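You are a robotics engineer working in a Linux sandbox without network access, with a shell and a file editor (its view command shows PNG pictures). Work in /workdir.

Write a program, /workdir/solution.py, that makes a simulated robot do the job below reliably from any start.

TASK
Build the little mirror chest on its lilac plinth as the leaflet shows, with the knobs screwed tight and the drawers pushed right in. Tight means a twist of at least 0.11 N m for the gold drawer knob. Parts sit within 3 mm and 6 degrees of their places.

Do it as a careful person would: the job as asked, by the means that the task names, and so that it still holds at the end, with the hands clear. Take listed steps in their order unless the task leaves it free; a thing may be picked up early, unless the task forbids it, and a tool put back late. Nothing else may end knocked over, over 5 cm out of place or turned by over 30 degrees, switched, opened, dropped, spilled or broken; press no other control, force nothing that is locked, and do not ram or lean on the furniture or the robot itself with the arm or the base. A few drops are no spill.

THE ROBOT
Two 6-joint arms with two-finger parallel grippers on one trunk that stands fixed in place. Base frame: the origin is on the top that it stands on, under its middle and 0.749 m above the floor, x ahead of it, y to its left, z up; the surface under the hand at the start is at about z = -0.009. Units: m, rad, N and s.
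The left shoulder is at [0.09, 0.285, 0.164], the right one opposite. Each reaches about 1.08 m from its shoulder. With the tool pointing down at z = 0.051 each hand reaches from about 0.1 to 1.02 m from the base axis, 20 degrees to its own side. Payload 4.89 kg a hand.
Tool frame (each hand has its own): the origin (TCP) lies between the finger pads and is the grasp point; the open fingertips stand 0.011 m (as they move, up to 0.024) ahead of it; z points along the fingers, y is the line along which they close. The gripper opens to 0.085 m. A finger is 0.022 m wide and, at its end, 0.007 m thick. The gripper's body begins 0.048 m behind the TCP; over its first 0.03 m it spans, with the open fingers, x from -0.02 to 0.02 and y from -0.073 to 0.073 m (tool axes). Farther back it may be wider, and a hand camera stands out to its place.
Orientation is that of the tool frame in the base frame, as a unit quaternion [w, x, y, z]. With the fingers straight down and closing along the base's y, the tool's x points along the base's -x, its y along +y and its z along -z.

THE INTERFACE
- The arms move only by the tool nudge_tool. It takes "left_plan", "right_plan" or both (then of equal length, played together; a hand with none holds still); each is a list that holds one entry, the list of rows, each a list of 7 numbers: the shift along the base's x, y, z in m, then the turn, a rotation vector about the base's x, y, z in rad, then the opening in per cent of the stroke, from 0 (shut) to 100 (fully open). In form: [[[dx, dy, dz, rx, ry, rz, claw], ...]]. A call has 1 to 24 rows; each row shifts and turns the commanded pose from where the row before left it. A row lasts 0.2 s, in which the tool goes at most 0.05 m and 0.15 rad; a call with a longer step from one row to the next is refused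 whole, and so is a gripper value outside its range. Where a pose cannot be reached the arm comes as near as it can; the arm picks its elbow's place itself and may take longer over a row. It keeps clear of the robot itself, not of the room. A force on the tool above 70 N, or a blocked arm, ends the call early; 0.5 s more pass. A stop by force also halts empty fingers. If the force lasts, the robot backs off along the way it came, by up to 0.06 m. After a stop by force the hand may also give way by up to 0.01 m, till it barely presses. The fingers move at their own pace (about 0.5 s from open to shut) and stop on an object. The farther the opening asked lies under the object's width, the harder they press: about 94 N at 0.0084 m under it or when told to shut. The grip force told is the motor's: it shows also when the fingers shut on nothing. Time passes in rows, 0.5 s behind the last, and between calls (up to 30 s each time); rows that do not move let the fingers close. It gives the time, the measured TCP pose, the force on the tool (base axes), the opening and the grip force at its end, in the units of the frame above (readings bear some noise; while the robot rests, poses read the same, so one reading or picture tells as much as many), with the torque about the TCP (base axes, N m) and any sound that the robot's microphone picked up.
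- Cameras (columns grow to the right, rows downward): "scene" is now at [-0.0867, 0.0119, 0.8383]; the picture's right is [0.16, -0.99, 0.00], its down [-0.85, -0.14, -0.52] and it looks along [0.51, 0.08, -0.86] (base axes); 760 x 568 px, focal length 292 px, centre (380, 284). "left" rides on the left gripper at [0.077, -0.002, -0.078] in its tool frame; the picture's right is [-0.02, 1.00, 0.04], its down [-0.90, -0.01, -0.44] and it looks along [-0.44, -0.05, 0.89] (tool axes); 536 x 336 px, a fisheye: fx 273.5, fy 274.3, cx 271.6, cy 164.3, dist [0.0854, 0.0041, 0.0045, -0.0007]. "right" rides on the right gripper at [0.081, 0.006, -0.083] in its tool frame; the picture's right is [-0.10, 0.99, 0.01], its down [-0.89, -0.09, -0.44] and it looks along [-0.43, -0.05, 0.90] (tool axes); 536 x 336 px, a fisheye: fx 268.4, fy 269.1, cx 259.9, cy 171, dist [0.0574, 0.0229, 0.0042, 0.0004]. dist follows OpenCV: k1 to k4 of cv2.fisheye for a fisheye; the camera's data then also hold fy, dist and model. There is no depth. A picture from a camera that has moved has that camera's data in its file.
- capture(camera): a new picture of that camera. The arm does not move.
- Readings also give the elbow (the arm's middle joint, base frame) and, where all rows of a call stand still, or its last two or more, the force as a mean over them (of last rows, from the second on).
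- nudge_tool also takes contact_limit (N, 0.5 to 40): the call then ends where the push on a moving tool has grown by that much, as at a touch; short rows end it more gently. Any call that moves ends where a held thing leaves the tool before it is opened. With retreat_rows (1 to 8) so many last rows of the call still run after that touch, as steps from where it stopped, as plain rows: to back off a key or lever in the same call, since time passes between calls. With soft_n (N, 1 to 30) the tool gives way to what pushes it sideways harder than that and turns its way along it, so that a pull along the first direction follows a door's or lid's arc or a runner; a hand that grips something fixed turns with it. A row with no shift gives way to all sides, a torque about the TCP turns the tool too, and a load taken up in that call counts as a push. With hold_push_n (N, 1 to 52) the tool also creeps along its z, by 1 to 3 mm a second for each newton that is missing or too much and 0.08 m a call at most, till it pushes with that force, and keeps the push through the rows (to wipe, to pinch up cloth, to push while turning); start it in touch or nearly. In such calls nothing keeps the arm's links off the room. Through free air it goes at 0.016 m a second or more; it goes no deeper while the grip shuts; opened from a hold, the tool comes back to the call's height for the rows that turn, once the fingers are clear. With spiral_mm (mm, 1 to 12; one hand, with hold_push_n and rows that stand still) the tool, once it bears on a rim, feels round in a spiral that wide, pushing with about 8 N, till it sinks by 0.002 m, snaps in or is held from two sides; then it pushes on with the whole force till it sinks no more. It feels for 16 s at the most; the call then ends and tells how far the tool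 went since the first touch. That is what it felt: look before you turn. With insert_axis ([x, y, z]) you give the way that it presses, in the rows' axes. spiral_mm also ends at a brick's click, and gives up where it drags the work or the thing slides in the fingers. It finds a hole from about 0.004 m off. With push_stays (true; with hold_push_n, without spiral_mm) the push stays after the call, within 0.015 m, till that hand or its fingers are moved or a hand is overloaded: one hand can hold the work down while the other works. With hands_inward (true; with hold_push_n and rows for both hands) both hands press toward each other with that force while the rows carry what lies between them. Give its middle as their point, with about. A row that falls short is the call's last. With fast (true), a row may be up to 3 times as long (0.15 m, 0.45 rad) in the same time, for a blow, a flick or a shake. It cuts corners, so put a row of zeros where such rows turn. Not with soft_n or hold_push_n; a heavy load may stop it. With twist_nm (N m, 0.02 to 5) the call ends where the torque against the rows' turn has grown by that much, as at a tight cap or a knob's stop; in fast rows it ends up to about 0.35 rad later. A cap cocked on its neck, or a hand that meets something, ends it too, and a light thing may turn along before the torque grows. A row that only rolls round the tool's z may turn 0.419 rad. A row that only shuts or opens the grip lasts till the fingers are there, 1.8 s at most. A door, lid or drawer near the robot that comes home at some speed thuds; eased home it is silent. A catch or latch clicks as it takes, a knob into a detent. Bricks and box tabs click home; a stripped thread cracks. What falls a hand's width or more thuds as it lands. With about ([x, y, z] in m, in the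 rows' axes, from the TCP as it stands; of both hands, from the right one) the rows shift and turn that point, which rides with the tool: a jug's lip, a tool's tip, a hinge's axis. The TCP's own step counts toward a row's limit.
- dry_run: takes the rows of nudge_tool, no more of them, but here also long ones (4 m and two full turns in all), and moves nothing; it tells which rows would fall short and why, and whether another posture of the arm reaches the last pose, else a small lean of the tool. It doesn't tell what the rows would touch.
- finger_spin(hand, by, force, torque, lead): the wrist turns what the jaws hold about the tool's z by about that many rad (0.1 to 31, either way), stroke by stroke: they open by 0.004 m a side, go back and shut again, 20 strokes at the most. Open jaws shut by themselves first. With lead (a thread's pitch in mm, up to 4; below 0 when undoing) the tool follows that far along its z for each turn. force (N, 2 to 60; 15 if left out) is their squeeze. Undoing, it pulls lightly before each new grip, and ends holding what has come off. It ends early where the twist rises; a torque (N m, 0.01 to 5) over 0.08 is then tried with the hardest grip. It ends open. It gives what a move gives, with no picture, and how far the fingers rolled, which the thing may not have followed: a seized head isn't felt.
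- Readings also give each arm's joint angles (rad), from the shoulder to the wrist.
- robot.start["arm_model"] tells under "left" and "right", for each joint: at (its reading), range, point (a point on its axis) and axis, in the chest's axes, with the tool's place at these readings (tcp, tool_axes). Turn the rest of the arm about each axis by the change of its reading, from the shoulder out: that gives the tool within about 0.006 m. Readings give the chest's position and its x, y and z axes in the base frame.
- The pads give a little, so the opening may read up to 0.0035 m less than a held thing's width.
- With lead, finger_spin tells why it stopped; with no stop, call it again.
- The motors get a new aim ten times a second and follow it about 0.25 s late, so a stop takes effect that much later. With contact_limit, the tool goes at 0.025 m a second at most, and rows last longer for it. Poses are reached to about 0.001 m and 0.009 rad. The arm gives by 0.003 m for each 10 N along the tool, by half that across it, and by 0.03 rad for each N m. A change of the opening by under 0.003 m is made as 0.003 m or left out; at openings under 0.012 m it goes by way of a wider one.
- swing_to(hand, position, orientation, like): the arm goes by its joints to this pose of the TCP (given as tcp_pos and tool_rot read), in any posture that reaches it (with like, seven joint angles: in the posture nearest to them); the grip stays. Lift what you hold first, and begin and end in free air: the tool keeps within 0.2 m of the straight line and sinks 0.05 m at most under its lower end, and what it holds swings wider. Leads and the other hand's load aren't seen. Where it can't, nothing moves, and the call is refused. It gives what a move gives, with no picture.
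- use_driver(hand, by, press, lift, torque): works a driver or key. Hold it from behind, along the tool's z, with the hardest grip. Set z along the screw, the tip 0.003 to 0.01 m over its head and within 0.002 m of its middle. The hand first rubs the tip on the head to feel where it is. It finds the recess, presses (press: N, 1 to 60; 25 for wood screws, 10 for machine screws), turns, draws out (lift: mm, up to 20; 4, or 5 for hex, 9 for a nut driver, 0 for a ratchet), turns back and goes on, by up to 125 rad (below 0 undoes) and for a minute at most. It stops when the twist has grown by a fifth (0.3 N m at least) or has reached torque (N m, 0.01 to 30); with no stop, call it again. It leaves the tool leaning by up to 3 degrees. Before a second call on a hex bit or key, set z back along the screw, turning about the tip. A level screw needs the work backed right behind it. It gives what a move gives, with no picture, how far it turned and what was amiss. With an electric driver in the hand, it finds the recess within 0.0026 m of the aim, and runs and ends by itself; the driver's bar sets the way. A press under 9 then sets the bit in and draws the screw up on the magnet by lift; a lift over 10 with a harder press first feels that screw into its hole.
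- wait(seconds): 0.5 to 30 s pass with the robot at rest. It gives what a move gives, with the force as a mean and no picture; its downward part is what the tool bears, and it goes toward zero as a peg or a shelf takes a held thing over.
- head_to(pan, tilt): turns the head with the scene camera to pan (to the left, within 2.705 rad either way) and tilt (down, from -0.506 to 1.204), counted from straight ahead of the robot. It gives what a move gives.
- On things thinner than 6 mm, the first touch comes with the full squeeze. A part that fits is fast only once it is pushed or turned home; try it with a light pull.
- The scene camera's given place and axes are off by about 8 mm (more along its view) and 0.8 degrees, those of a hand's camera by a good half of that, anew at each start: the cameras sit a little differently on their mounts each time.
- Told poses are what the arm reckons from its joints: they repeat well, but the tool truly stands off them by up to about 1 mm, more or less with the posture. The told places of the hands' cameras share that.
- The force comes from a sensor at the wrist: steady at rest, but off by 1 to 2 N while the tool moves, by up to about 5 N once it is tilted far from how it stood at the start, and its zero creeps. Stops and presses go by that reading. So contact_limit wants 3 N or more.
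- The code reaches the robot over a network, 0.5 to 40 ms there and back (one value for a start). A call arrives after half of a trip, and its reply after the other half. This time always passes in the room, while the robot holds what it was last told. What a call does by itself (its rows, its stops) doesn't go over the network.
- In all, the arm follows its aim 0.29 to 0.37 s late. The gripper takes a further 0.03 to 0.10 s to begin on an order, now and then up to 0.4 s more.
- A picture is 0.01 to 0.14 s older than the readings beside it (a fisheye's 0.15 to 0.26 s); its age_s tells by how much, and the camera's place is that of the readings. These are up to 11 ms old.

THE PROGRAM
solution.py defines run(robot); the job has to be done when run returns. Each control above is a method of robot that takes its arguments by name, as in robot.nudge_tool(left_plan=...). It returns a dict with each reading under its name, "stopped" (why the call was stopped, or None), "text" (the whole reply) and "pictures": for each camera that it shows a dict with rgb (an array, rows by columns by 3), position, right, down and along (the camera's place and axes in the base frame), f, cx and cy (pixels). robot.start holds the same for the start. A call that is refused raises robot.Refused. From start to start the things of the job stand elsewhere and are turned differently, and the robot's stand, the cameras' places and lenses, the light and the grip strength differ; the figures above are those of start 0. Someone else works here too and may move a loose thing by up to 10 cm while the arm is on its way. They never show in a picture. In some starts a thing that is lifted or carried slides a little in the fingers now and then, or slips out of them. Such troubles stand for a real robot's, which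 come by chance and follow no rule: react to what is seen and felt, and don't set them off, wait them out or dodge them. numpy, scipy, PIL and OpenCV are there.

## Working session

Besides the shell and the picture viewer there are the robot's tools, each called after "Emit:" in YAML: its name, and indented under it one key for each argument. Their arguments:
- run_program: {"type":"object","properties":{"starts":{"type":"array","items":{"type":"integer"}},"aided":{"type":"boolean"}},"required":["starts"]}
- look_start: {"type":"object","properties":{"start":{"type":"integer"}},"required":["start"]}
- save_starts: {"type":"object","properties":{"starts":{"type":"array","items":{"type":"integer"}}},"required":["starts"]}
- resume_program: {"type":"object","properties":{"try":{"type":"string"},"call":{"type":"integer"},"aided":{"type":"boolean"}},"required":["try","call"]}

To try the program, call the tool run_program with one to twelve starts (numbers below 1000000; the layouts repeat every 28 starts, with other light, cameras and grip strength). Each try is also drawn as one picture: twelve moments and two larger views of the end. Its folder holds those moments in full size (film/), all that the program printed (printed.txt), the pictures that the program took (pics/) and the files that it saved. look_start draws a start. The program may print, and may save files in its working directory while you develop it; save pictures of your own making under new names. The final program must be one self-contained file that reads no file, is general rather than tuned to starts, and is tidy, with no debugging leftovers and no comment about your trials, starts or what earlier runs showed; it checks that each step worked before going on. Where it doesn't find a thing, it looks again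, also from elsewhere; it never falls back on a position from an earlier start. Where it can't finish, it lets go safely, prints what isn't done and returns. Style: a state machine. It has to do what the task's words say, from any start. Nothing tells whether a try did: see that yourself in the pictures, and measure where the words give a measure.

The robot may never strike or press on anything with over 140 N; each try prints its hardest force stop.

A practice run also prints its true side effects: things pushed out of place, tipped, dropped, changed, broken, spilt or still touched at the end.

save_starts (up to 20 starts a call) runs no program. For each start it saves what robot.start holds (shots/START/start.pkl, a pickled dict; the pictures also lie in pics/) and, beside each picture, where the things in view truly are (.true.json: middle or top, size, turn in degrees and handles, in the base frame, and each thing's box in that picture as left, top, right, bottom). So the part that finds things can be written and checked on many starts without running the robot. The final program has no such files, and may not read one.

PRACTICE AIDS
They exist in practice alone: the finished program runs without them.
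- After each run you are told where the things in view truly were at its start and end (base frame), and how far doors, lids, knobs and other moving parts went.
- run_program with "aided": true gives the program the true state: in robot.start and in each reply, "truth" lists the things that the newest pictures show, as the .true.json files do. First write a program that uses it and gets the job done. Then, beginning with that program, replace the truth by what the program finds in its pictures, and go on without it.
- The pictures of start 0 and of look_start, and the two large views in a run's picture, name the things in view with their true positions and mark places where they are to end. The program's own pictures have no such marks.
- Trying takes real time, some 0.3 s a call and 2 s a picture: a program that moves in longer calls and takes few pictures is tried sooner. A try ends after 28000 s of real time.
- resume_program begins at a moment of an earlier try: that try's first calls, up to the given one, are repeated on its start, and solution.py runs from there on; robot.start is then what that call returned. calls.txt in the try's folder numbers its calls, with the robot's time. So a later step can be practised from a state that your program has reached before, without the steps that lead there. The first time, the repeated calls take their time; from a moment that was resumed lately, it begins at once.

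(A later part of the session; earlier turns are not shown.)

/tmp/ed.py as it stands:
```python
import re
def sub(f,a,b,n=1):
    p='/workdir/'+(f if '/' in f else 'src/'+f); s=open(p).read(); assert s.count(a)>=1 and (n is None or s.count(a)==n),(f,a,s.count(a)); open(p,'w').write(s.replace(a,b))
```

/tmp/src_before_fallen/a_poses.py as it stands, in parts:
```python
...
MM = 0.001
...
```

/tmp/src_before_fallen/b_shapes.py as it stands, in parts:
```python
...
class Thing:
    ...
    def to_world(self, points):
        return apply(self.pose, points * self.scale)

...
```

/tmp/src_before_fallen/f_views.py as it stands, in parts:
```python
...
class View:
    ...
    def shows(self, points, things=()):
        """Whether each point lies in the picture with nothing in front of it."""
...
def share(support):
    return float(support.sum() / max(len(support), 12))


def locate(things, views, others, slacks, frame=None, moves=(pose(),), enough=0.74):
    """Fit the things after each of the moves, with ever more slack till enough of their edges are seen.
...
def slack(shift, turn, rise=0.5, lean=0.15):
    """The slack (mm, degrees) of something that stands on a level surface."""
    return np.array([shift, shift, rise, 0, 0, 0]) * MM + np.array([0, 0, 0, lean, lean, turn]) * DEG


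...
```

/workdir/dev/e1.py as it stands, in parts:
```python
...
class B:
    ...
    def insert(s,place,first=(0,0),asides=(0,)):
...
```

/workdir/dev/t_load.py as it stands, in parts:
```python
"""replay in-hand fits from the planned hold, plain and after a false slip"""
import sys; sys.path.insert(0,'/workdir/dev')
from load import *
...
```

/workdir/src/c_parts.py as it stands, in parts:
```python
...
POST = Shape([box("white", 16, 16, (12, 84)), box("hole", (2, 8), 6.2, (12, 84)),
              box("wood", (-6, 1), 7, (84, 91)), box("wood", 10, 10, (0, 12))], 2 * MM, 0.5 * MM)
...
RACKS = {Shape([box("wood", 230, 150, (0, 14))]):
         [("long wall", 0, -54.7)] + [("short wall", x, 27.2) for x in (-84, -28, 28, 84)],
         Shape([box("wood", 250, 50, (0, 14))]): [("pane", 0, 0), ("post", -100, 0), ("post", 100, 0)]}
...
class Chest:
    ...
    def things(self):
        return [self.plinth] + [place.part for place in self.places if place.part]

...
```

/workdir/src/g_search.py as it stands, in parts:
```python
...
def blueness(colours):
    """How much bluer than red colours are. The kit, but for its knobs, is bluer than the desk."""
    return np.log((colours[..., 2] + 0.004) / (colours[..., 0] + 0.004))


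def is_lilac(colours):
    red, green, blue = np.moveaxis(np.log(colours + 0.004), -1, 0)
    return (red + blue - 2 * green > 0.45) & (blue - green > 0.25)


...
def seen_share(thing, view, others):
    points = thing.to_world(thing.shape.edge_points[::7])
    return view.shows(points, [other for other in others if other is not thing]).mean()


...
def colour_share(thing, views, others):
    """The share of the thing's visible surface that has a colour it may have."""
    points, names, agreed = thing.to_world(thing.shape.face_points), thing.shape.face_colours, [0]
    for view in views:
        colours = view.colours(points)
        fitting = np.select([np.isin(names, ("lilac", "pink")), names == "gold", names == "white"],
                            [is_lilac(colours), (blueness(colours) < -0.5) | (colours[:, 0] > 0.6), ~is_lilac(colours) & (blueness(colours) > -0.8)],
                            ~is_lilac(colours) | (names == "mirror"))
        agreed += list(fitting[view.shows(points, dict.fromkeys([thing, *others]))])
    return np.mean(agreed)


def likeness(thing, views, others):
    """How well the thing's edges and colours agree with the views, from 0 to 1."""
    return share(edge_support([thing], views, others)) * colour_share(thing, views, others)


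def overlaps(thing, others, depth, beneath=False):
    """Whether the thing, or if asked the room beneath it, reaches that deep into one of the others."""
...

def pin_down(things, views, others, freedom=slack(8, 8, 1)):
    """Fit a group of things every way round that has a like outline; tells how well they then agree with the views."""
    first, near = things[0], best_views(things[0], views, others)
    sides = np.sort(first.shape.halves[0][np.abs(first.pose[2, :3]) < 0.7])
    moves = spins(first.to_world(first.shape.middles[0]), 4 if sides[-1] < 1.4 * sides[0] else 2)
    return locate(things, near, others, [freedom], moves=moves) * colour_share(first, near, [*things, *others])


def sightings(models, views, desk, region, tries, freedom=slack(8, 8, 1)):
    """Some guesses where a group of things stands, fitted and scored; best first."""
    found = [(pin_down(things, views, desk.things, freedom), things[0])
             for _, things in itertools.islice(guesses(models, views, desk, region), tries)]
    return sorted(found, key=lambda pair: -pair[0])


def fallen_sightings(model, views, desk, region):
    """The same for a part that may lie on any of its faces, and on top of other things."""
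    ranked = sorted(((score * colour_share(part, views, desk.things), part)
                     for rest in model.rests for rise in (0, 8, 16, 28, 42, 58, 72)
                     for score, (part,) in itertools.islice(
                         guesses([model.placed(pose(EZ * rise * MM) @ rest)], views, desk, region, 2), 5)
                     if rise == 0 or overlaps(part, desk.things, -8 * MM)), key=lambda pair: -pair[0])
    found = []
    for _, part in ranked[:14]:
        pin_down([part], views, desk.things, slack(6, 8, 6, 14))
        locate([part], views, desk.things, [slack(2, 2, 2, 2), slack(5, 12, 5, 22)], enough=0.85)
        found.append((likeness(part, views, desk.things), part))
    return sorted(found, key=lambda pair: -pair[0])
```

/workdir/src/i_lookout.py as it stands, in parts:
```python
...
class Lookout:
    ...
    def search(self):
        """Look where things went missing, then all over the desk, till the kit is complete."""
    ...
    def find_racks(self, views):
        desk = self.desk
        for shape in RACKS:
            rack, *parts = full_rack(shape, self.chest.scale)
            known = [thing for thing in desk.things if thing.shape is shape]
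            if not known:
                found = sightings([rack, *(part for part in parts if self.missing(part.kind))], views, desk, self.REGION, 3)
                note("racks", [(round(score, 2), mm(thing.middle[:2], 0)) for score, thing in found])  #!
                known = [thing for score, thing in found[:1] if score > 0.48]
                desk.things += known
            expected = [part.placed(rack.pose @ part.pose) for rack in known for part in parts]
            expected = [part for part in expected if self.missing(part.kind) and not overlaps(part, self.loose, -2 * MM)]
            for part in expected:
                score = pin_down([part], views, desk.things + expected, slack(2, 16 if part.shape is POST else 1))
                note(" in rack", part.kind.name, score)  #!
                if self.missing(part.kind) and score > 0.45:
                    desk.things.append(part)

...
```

```bash
cd /workdir; cat dev/sum.py | head -30; python3 dev/sum.py '025_*' | cut -c1-260 | head -70
```

```text
"""compact summary of runs: python3 dev/sum.py '025_*'"""
import sys,re,ast,glob
for run in sys.argv[1:]:
  for d in sorted(glob.glob(f'/workdir/runs/{run}')):
    out=[]; ev=[]; cur=''
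    for l in open(d+'/log.txt'):
        w=l.split(); L=[ast.literal_eval(x) for x in re.findall(r'\[[-0-9., e]*\]',l)] if w[2] in('load','part','chest','seated?') else []
        if w[2]=='plan': cur=w[4]; out.append({'Handling':'~','Dragging':'DRAG','Pushing':'push'}.get(w[3],'')+(w[4][:2] if w[3] not in('Dragging','Pushing') else ''))
        elif w[2]=='lined': out[-1]+='.'
        elif w[2]=='spiral': out[-1]+='@'
        elif w[2]=='TROUBLE': ev.append(w[1]+' !'+' '.join(w[3:])[:70]); out and out.__setitem__(-1,out[-1]+'!')
        elif w[2]=='load' and (max(map(abs,L[0][:3]))>2 or max(map(abs,L[0][3:]))>2 or float(w[3])<.6): ev.append(f'{w[1]} load {cur} {w[3]}/{w[4]} {L[0][0]},{L[0][2]},{L[0][4]}d')
        elif w[2]=='part' and (max(map(abs,L[0][:3]))>4 or max(map(abs,L[0][3:]))>6 and cur!='knob'): ev.append(f'{w[1]} part {cur} {L[0][:2]},{L[0][5]}d')
        elif w[2]=='chest' and L and len(L[0])>5 and max(map(abs,L[0][:3]))>5: ev.append(f'{w[1]} chest {L[0][:2]},{L[0][5]}d')
        elif w[2] in('forget',) or 'anew' in l: ev.append(' '.join(w[1:])[:50])
        elif w[2]=='said:' and re.search('heard|leant|struck|left the tool|blocked|above 70|slid',l): ev.append(w[1]+' '+' '.join(w[3:])[:80])
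    print(d.split('_')[-1],w[0]+'s',' '.join(out)); 
    for e in ev[:int(__import__('os').environ.get('N',8))]: print('    ',e)
start0 1970s lo. DRAG sh. sh. sh. sh. to. dr. push dr. push ~dr dr. push kn kn kn po. po. pa. ra. push
     #82 !not found: short wall
     #112 !not found: short wall
     #127 load long 0.87/2 1.5,-3.0,0.0d
     #209 load short 0.88/2 1.5,-5.3,-0.2d
     #237 load short 0.88/2 1.7,-4.9,0.1d
     #266 load short 0.79/2 -0.6,-3.8,-0.4d
     #298 load short 0.8/2 1.1,-3.4,0.0d
start1 1894s lo. sh. sh. sh. sh. to. dr. push ~ra dr. push ~dr dr. push kn kn push kn push po. po. pa. ra.
start12 1353s lo. DRAG sh. sh. sh. sh. to.!!!! dr. push ~dr dr. push ~dr dr. push kn! kn! ~ra! ~ra! ~ra! ~ra! ~ra! ~ra! ~ra!
     #92 !not found: drawer, knob
     #129 !not found: drawer
     #387 !not found: drawer
     #417 !not found: drawer
     #450 !not found: drawer
     #480 !not found: drawer
     #838 !the right arm fell short of its aim
     #842 !the right arm fell short of its aim
start2 632s lo. DRAG sh. sh. sh!!!!!!!! sh!
     #100 load long 0.9/2 0.7,7.6,-0.1d
     #147 load short 0.86/2 -1.4,3.8,0.5d
     #205 heard: thud | stopped in row 12 (right hand): the held thing left the tool; the 
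     #205 !the short wall slipped out of the fingers
     #205 forget short wall [309.0, 224.0, 151.0]
     #243 !not found: short wall
     #274 !not found: short wall
     #304 !not found: short wall
start22 694s 
     #91 the left upper arm leant on something, up to 129 N | hardest press of base, trun
     #91 !the left arm was stopped on its way: stopped in row 21 (left hand): th
     #92 the left upper arm leant on something, up to 33 N | hardest press of base, trunk
     #128 the left upper arm leant on something, up to 160 N | hardest press of base, trun
     #128 !the left arm was stopped on its way: stopped in row 9 (left hand): the
     #129 the left upper arm leant on something, up to 69 N | hardest press of base, trunk
     #160 the left upper arm leant on something, up to 135 N | hardest press of base, trun
     #160 !the left arm was stopped on its way: stopped in row 18 (left hand): th
start3 2053s ~dr lo. DRAG sh.@ sh.@ sh. sh. to. dr. push dr. push dr. push kn push kn push kn po. po. pa. ra.
     #167 load short 0.86/2 0.5,4.0,0.2d
     #392 load drawer 0.82/2 1.4,-0.2,-2.6d
     #1124 load pane 0.45/2 0.7,-0.3,0.0d
     #1132 load pane 0.5/2 -1.0,5.5,2.6d
start39 2541s lo. sh. sh. sh. sh. to. dr. push ~ra dr. push ~dr dr. push kn kn push ~kn kn push po. po. pa. ra. push
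start41 2254s lo. DRAG sh. sh. sh. sh.@ to. dr. push dr. push ~dr dr. push kn push kn push kn! kn push po. po.@ pa. ra.
     #91 !not found: knob
     #299 chest [-5.0, -8.6],0.3d
     #509 load knob 0.69/1 0.4,-1.2,4.4d
     #903 forget knob [223.0, -49.0, 7.0]
     #903 !the knob is not where it was
     #962 load knob 0.81/1 -1.1,0.1,7.3d
     #1226 load pane 0.69/2 4.5,-0.1,-0.1d
start5 1003s lo. DRAG sh. sh. sh. sh. to. dr. push dr!!!!!!!!!
     #88 !not found: drawer
     #124 !not found: drawer
     #385 load drawer 0.76/2 -1.0,1.1,4.3d
     #421 heard: thud | stopped in row 9 (left hand): the held thing left the tool; the co
     #421 !the drawer slipped out of the fingers
     #421 forget drawer [355.0, -122.0, 184.0]
     #465 !not found: drawer
     #495 !not found: drawer
start6 1296s lo. sh. sh. sh. sh.@ DRAG to. dr. push dr. push dr. push kn push kn! kn! kn!!!!!!!
     #85 !not found: knob
     #289 chest [0.2, -15.6],-0.2d
     #364 load drawer 0.83/2 -1.7,2.2,-0.3d
     #721 part knob [5.0, 10.3],-0.0d
     #721 forget knob [157.0, -221.0, 1.0]
     #721 !the knob is not where it was
     #762 forget knob [310.0, -181.0, 1.0]
     #762 !the knob is not where it was
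start7 1522s lo. DRAG sh. sh. sh. sh. to. ~dr dr. push dr. push ~kn ~dr dr. push kn kn! kn! kn! ~kn! ~kn ~kn! ~kn kn! ~kn! ~kn! ~kn kn!
     #94 !not found: knob
```

```bash
cd /workdir; cat dev/bench2.py dev/e5.py dev/bench.py
```

```text
"""fallen parts against the truth"""
from load import *
import load,time
from multiprocessing import Pool
CASES=[(run[5:],*c) for run in sorted(glob.glob('runs/029_*')) for c in pickle.load(open(run+'/drops.pkl','rb'))]
def case(c):
    run,name,p,ns,T=c; S=shots(run); b=view_of(S[ns[0]])[1]; return b,[view_of(S[n])[0] for n in ns]
def one(c):
    run,name,p,ns,T=c; b,V=case(c); t0=time.time(); b.desk.things=[t for t in b.desk.things if isinstance(t,Part) or t.shape in RACKS or t.shape is PLINTH or not(T and t.gap(np.array([T[0]['centre']]),1.)[0]<.003)]
    F=fallen_sightings(Part(KINDS[name],pose(),b.chest.scale),V,b.desk,p[:2]+np.array([[-.15],[.15]]))
    tag='%s:%d %s'%(run.split('start')[1],ns[0],name[:2])
    if not F: return tag+' none',np.zeros((170,200,3),np.uint8)
    s,part=F[0]; err=norm(part.middle[:2]-T[0]['centre'][:2])*1000 if T else -1; nxt=max([0]+[x for x,q in F if norm(q.middle-part.middle)>.008])
    v=V[0]; im=cv2.getRectSubPix(draw(v,[part],(),1),(200,170),tuple(map(float,v.project(part.middle))))
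    return '%s %.2f/%.2f e%.0f %.0fs'%(tag,s,nxt,err,time.time()-t0),im
if __name__=='__main__':
    C=sorted([c for c in CASES if len(sys.argv)<2 or c[1][:2] in sys.argv[1:]],key=lambda c:c[1]); R=Pool(2).map(one,C,1); print('; '.join(r[0] for r in R))
    mont([r[1] for r in R],9,'my/v.png',.85,[' '.join(r[0].split()[:3:2])[:12] for r in R],True)
def run(robot):
    b=Builder(robot); checkpoint(b,'SURVEY'); b.survey(); checkpoint(b,'SEARCH'); d=b.desk; L=b.lookout; L.search(); rng=np.random.default_rng(int(abs(robot.start['left_tcp_pos'][0])*1e4)); out=[]
    for name in ['long wall','short wall','short wall','top','drawer','knob','drawer','knob','post','pane','rail']:
      try:
        checkpoint(b,'X'); parts=[p for p in L.loose if p.kind.name==name]; rng.shuffle(parts); place=b.chest.named(name)[0]
        plan=parts and cheapest(picks(d,parts[0]))
        if not plan: continue
        part=plan.part; plan=plan._replace(hold=inverse(plan.pick)@part.pose,goal=part.pose); job=Handling(L,plan); arm=plan.arm; start=part.middle
        if not job.take(): continue
        goal=d.lifted(pose((b.chest.plinth.middle-part.middle)*[1,1,0]*rng.uniform(.2,.9))@turned(EZ*rng.uniform(-.8,.8),part.middle)@arm.aim,.02,arm.width,part.placed(arm.hold))
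        d.make_way(arm,[goal,arm.aim]); path=d.route(arm,goal,d.other(arm).hand)
        if path is None: path=arm.line(arm.aim,pose(EZ*.1)@arm.aim)
        path=np.array([arm.aim,*path[:20],*[path[:20][-1]]*3]); k=max(3,len(path)-4-rng.integers(0,3))
        rows=[[*r,0 if i<k else min(100,100*(arm.span+.004)/arm.STROKE)] for i,r in enumerate(step_between(path[:-1],path[1:]).tolist())]
        b.link.call('nudge_tool',**{arm.side+'_plan':[rows]}); arm.aim=arm.tool; arm.opening=arm.width; part.pose=arm.tool@arm.hold; arm.load=None; d.things.remove(part)
        V=L.look_about(part.middle); T=b.link.readings['truth']; b.link.call('capture',camera='scene'); T=T+b.link.readings['truth']
        T=[t for t in T if any(k in t['name'] and n==name for k,n in TRUE.items()) and not any(norm(p.middle[:2]-t['centre'][:2])<.006 for p in d.things)]
        note('drop',name,mm(part.middle,0),[(mm(t['centre'],0),t['tilt'],mm(t['foot_top_z'],0)) for t in T[:1]])
        out.append((name,part.middle,[v.number for v in V],T[:1])); pickle.dump(out,open('drops.pkl','wb'))
        if T: t=T[0]; d.things.append(Thing(Shape([box('wood',t['size'][0]*1000,t['size'][1]*1000,np.array(t['foot_top_z'])*1000)]),pose((*t['centre'][:2],0))@turned(EZ*t['yaw']*DEG)))
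      except Trouble as e: note('TROUBLE',e); job.break_off()
"""first search of recorded runs against the truth"""
from load import *
import load,time
from multiprocessing import Pool
RUNS=[r[5:] for r in sorted(glob.glob('runs/02[45]_*'))]
def first_search(run):
    st=[s for s in records(rundir(run)+'/states.pkl') if s[1]=='SEARCH'][0]; b=unpack(st[2],None); R=[]
    for r in records(rundir(run)+'/shots.pkl'):
        if r[0]>st[0]: R.append(r)
        if len(R)==10: break
    return b,[view_of(r)[0] for r in R]
def true_parts(run):
    s=int(run.split('start')[1])%28; return [(n,np.array(t['centre']),t['yaw']) for t in truth_of(39 if s==11 else s) for k,n in TRUE.items() if k in t['name']]
def one(run):
    b,V=first_search(run); L=b.lookout; L.look_down=lambda *a:[]; log=[]; load.note=lambda *a:log.append(a); t0=time.time()
    L.find_racks(V)
    for k in filter(L.missing,KINDS.values()): L.find_parts(k,V)
    T=true_parts(run); miss=[(n,mm(c[:2],0)) for n,c,_ in T if not any(p.kind.name==n and norm(p.middle[:2]-c[:2])<.008 for p in L.loose)]
    return '%s %.0fs miss %s %s\n    %s'%(run,time.time()-t0,miss,[k for k in KINDS if L.missing(KINDS[k])],' '.join('%s%s'%(a[1][:2],[s for s,_ in a[2]]) if a[0]=='found' else 'R%s'%[s for s,_ in a[1]] if a[0]=='racks' else '%.2f'%a[-1] for a in log))
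if __name__=='__main__':
    for r in Pool(2).imap(one,sys.argv[1:] or RUNS): print(r)
```

```bash
cd /workdir; grep -h "  part " runs/02[459]_*/log.txt | python3 -c "
import sys,collections,re
D=collections.defaultdict(list)
for l in sys.stdin:
    m=re.search(r'part ([a-z ]+) ([0-9.]+) ',l); D[m[1]].append(float(m[2]))
for k,v in D.items(): v.sort(); print(k,len(v),v[:8],v[len(v)//2])
"; grep -h "  part " runs/025_start6/log.txt | tail -3; grep -h "seated?" runs/02[45]_*/log.txt | python3 -c "
import sys,collections,re
D=collections.defaultdict(list)
for l in sys.stdin:
    m=re.search(r'seated\? ([a-z ]+) (\d) ([0-9.]+) ([-0-9.]+) ([-0-9.]+)',l); D[m[1],m[2]].append([float(x) for x in m.groups()[2:]])
import numpy as np
for k,v in sorted(D.items()): v=np.sort(np.array(v),0); print(k,len(v),'seen',v[:3,0],v[len(v)//2,0],'side',v[-3:,1],v[len(v)//2,1],'out',v[-3:,2],v[len(v)//2,2])
"
```

```text
long wall 19 [0.6, 0.6, 0.67, 0.76, 0.76, 0.79, 0.8, 0.82] 0.85
short wall 63 [0.6, 0.64, 0.64, 0.72, 0.72, 0.72, 0.73, 0.73] 0.85
top 17 [0.89, 0.9, 0.91, 0.92, 0.92, 0.92, 0.93, 0.93] 0.93
drawer 66 [0.54, 0.55, 0.61, 0.62, 0.62, 0.63, 0.63, 0.64] 0.78
knob 62 [0.05, 0.08, 0.08, 0.13, 0.2, 0.39, 0.42, 0.45] 0.64
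post 21 [0.55, 0.76, 0.76, 0.77, 0.77, 0.77, 0.78, 0.78] 0.82
pane 15 [0.43, 0.61, 0.61, 0.63, 0.67, 0.72, 0.73, 0.74] 0.74
rail 16 [0.85, 0.86, 0.87, 0.88, 0.89, 0.89, 0.89, 0.9] 0.91
 1184 #721   part knob 0.13 86 0.13 [5.0, 10.3, -0.0, -0.0, 0.0, -0.0]
 1233 #762   part knob 0.6 66 0.19 [0.9, -0.4, -0.0, 0.0, 0.0, 0.0]
 1256 #777   part knob 0.58 78 0.57 [0.3, -0.7, 0.0, 0.0, 0.0, 0.0]
('drawer', '1') 85 seen [0.49 0.56 0.56] 0.75 side [2.4 3.6 4.3] 0.6 out [29.3 29.3 29.4] 0.4
('drawer', '3') 54 seen [0.5  0.59 0.61] 0.77 side [3.5 3.6 5.4] 0.3 out [ 8.3  8.6 10.4] 0.7
('knob', '1') 9 seen [0.64 0.71 0.73] 0.77 side [1.2 1.5 4.3] 1.0 out [0.7 0.9 2.3] 0.6
('knob', '3') 53 seen [0.61 0.61 0.62] 0.69 side [0.9 0.9 1. ] 0.4 out [ 8.7  8.8 10.5] 0.8
('long wall', '1') 14 seen [0.76 0.81 0.83] 0.88 side [0.4 0.7 0.7] 0.4 out [0.2 0.3 0.7] 0.1
('long wall', '3') 5 seen [0. 0. 0.] 0.0 side [0.3 0.4 0.4] 0.3 out [0. 0. 0.] 0.0
('pane', '1') 8 seen [0.68 0.76 0.79] 0.82 side [0.6 0.7 0.8] 0.5 out [-0.  0. -0.] -0.0
('pane', '3') 5 seen [0. 0. 0.] 0.0 side [0. 0. 0.] 0.0 out [ 0. -0.  0.] 0.0
('post', '1') 16 seen [0.63 0.69 0.71] 0.82 side [0.4 0.5 0.5] 0.3 out [0.2 0.2 0.3] 0.1
('post', '3') 24 seen [0.56 0.63 0.63] 0.74 side [0.5 0.6 0.8] 0.3 out [0.3 0.3 0.3] 0.0
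('rail', '1') 8 seen [0.63 0.64 0.67] 0.76 side [0.6 0.6 0.6] 0.6 out [0.1 0.1 0.2] 0.1
('rail', '3') 12 seen [0.66 0.73 0.78] 0.84 side [0.4 0.5 0.8] 0.3 out [0.4 0.5 0.6] 0.3
('short wall', '1') 50 seen [0.67 0.69 0.7 ] 0.85 side [1.  1.  2.4] 0.4 out [0.2 0.3 0.3] -0.0
('short wall', '3') 48 seen [0.49 0.52 0.53] 0.77 side [4.3 4.8 4.9] 0.4 out [0.2 0.2 0.3] 0.0
('top', '3') 24 seen [0.61 0.68 0.72] 0.82 side [0.8 0.9 0.9] 0.5 out [0.5 0.5 0.6] 0.2
```

```bash
cd /workdir; cat > /tmp/p1.py <<'EOF'
import sys; sys.path.insert(0,'/workdir/dev')
from ed import sub
sub('g_search.py','''    """The share of the thing's visible surface that has a colour it may have."""
    points, names, agreed = thing.to_world(thing.shape.face_points), thing.shape.face_colours, [0]
    for view in views:
        colours = view.colours(points)
        fitting = np.select([np.isin(names, ("lilac", "pink")), names == "gold", names == "white"],
                            [is_lilac(colours), (blueness(colours) < -0.5) | (colours[:, 0] > 0.6), ~is_lilac(colours) & (blueness(colours) > -0.8)],
                            ~is_lilac(colours) | (names == "mirror"))
        agreed += list(fitting[view.shows(points, dict.fromkeys([thing, *others]))])
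    return np.mean(agreed)
''','''    """The share of the thing's visible surface that has a colour it may have, in the view with least glare."""
    points, names, shares = thing.to_world(thing.shape.face_points), thing.shape.face_colours, [0]
    for view in views:
        colours = view.colours(points)
        lilac, blue = is_lilac(colours), blueness(colours)
        fitting = np.select([np.isin(names, ("lilac", "pink")), names == "gold", names == "white", names == "mirror"],
                            [lilac, blue < -0.5, ~lilac & (blue > -0.8), True], ~lilac)
        shares.append(share(fitting[view.shows(points, dict.fromkeys([thing, *others]))]))
    return max(shares)
''')
sub('g_search.py','''def pin_down(things, views, others, freedom=slack(8, 8, 1)):''','''def pin_down(things, views, others, slacks=(slack(8, 8, 1),)):''')
sub('g_search.py','''locate(things, near, others, [freedom], moves=moves)''','''locate(things, near, others, slacks, moves=moves)''')
sub('g_search.py','''pin_down(things, views, desk.things, freedom), things[0])''','''pin_down(things, views, desk.things, [freedom]), things[0])''')
sub('g_search.py','''        pin_down([part], views, desk.things, slack(6, 8, 6, 14))
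        locate([part], views, desk.things, [slack(2, 2, 2, 2), slack(5, 12, 5, 22)], enough=0.85)
        found.append((likeness(part, views, desk.things), part))
''','''        pin_down([part], views, desk.things, [slack(6, 8, 6, 14)])
        locate([part], views, desk.things, [slack(2, 2, 2, 2), slack(5, 12, 5, 22)], enough=0.85)
        if not overlaps(part, [thing for thing in desk.things if thing.shape not in RACKS], 3 * MM):
            shown = max(seen_share(part, view, desk.things) for view in views)
            found.append((likeness(part, views, desk.things) * min(1, shown / 0.8), part))
''')
sub('i_lookout.py','''slack(2, 16 if part.shape is POST else 1))''','''[slack(2, 16 if part.shape is POST else 1), slack(6, 3, 2, 14)])''')
EOF
python3 /tmp/p1.py; time python3 dev/bench2.py
```

```text
1:218 dr 0.60/0.38 e116 17s; 22:224 dr 0.75/0.44 e78 17s; 22:284 dr 0.73/0.63 e238 18s; 5:224 dr 0.78/0.75 e173 19s; 5:280 dr 0.77/0.68 e-1 19s; 6:229 dr 0.65/0.39 e1 18s; 6:286 dr 0.77/0.39 e0 19s; 7:193 dr 0.67/0.64 e1 19s; 7:231 dr 0.76/0.63 e1 19s; 1:246 kn 0.44/0.28 e1 7s; 1:274 kn 0.35/0.27 e329 7s; 22:254 kn 0.29/0.28 e-1 7s; 22:314 kn 0.43/0.18 e2 7s; 5:253 kn 0.74/0.28 e-1 7s; 6:257 kn 0.70/0.66 e199 8s; 6:313 kn 0.64/0.54 e143 8s; 7:260 kn 0.52/0.31 e0 6s; 1:105 lo 0.80/0.37 e0 19s; 22:108 lo 0.91/0.76 e1 20s; 5:111 lo 0.82/0.26 e1 16s; 6:110 lo 0.79/0.71 e0 18s; 7:112 lo 0.83/0.66 e2 16s; 1:331 pa 0.69/0.55 e-1 12s; 22:372 pa 0.41/0.40 e206 11s; 6:368 pa 0.70/0.41 e1 11s; 7:315 pa 0.43/0.38 e153 11s; 1:302 po 0.39/0.35 e66 16s; 22:341 po 0.70/0.26 e0 15s; 5:316 po 0.69/0.41 e101 15s; 6:341 po 0.39/0.38 e110 16s; 7:287 po 0.87/0.40 e0 15s; 1:359 ra 0.81/0.52 e0 21s; 5:349 ra 0.81/0.78 e1 17s; 6:398 ra 0.87/0.40 e1 20s; 7:342 ra 0.84/0.54 e1 20s; 1:132 sh 0.79/0.44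 e0 12s; 1:161 sh 0.80/0.35 e104 11s; 22:135 sh 0.63/0.34 e0 12s; 22:162 sh 0.61/0.53 e190 12s; 5:140 sh 0.79/0.63 e0 11s; 5:167 sh 0.75/0.64 e1 11s; 6:139 sh 0.29/0.27 e135 10s; 6:171 sh 0.44/0.39 e150 9s; 7:139 sh 0.70/0.63 e237 11s; 1:189 to 0.26/0.24 e318 42s; 22:193 to 0.71/0.00 e0 42s; 5:194 to 0.78/0.28 e1 37s; 6:202 to 0.82/0.42 e1 40s; 7:166 to 0.89/0.22 e1 36s
real	6m59.132s
user	13m12.488s
sys	0m5.690s
```

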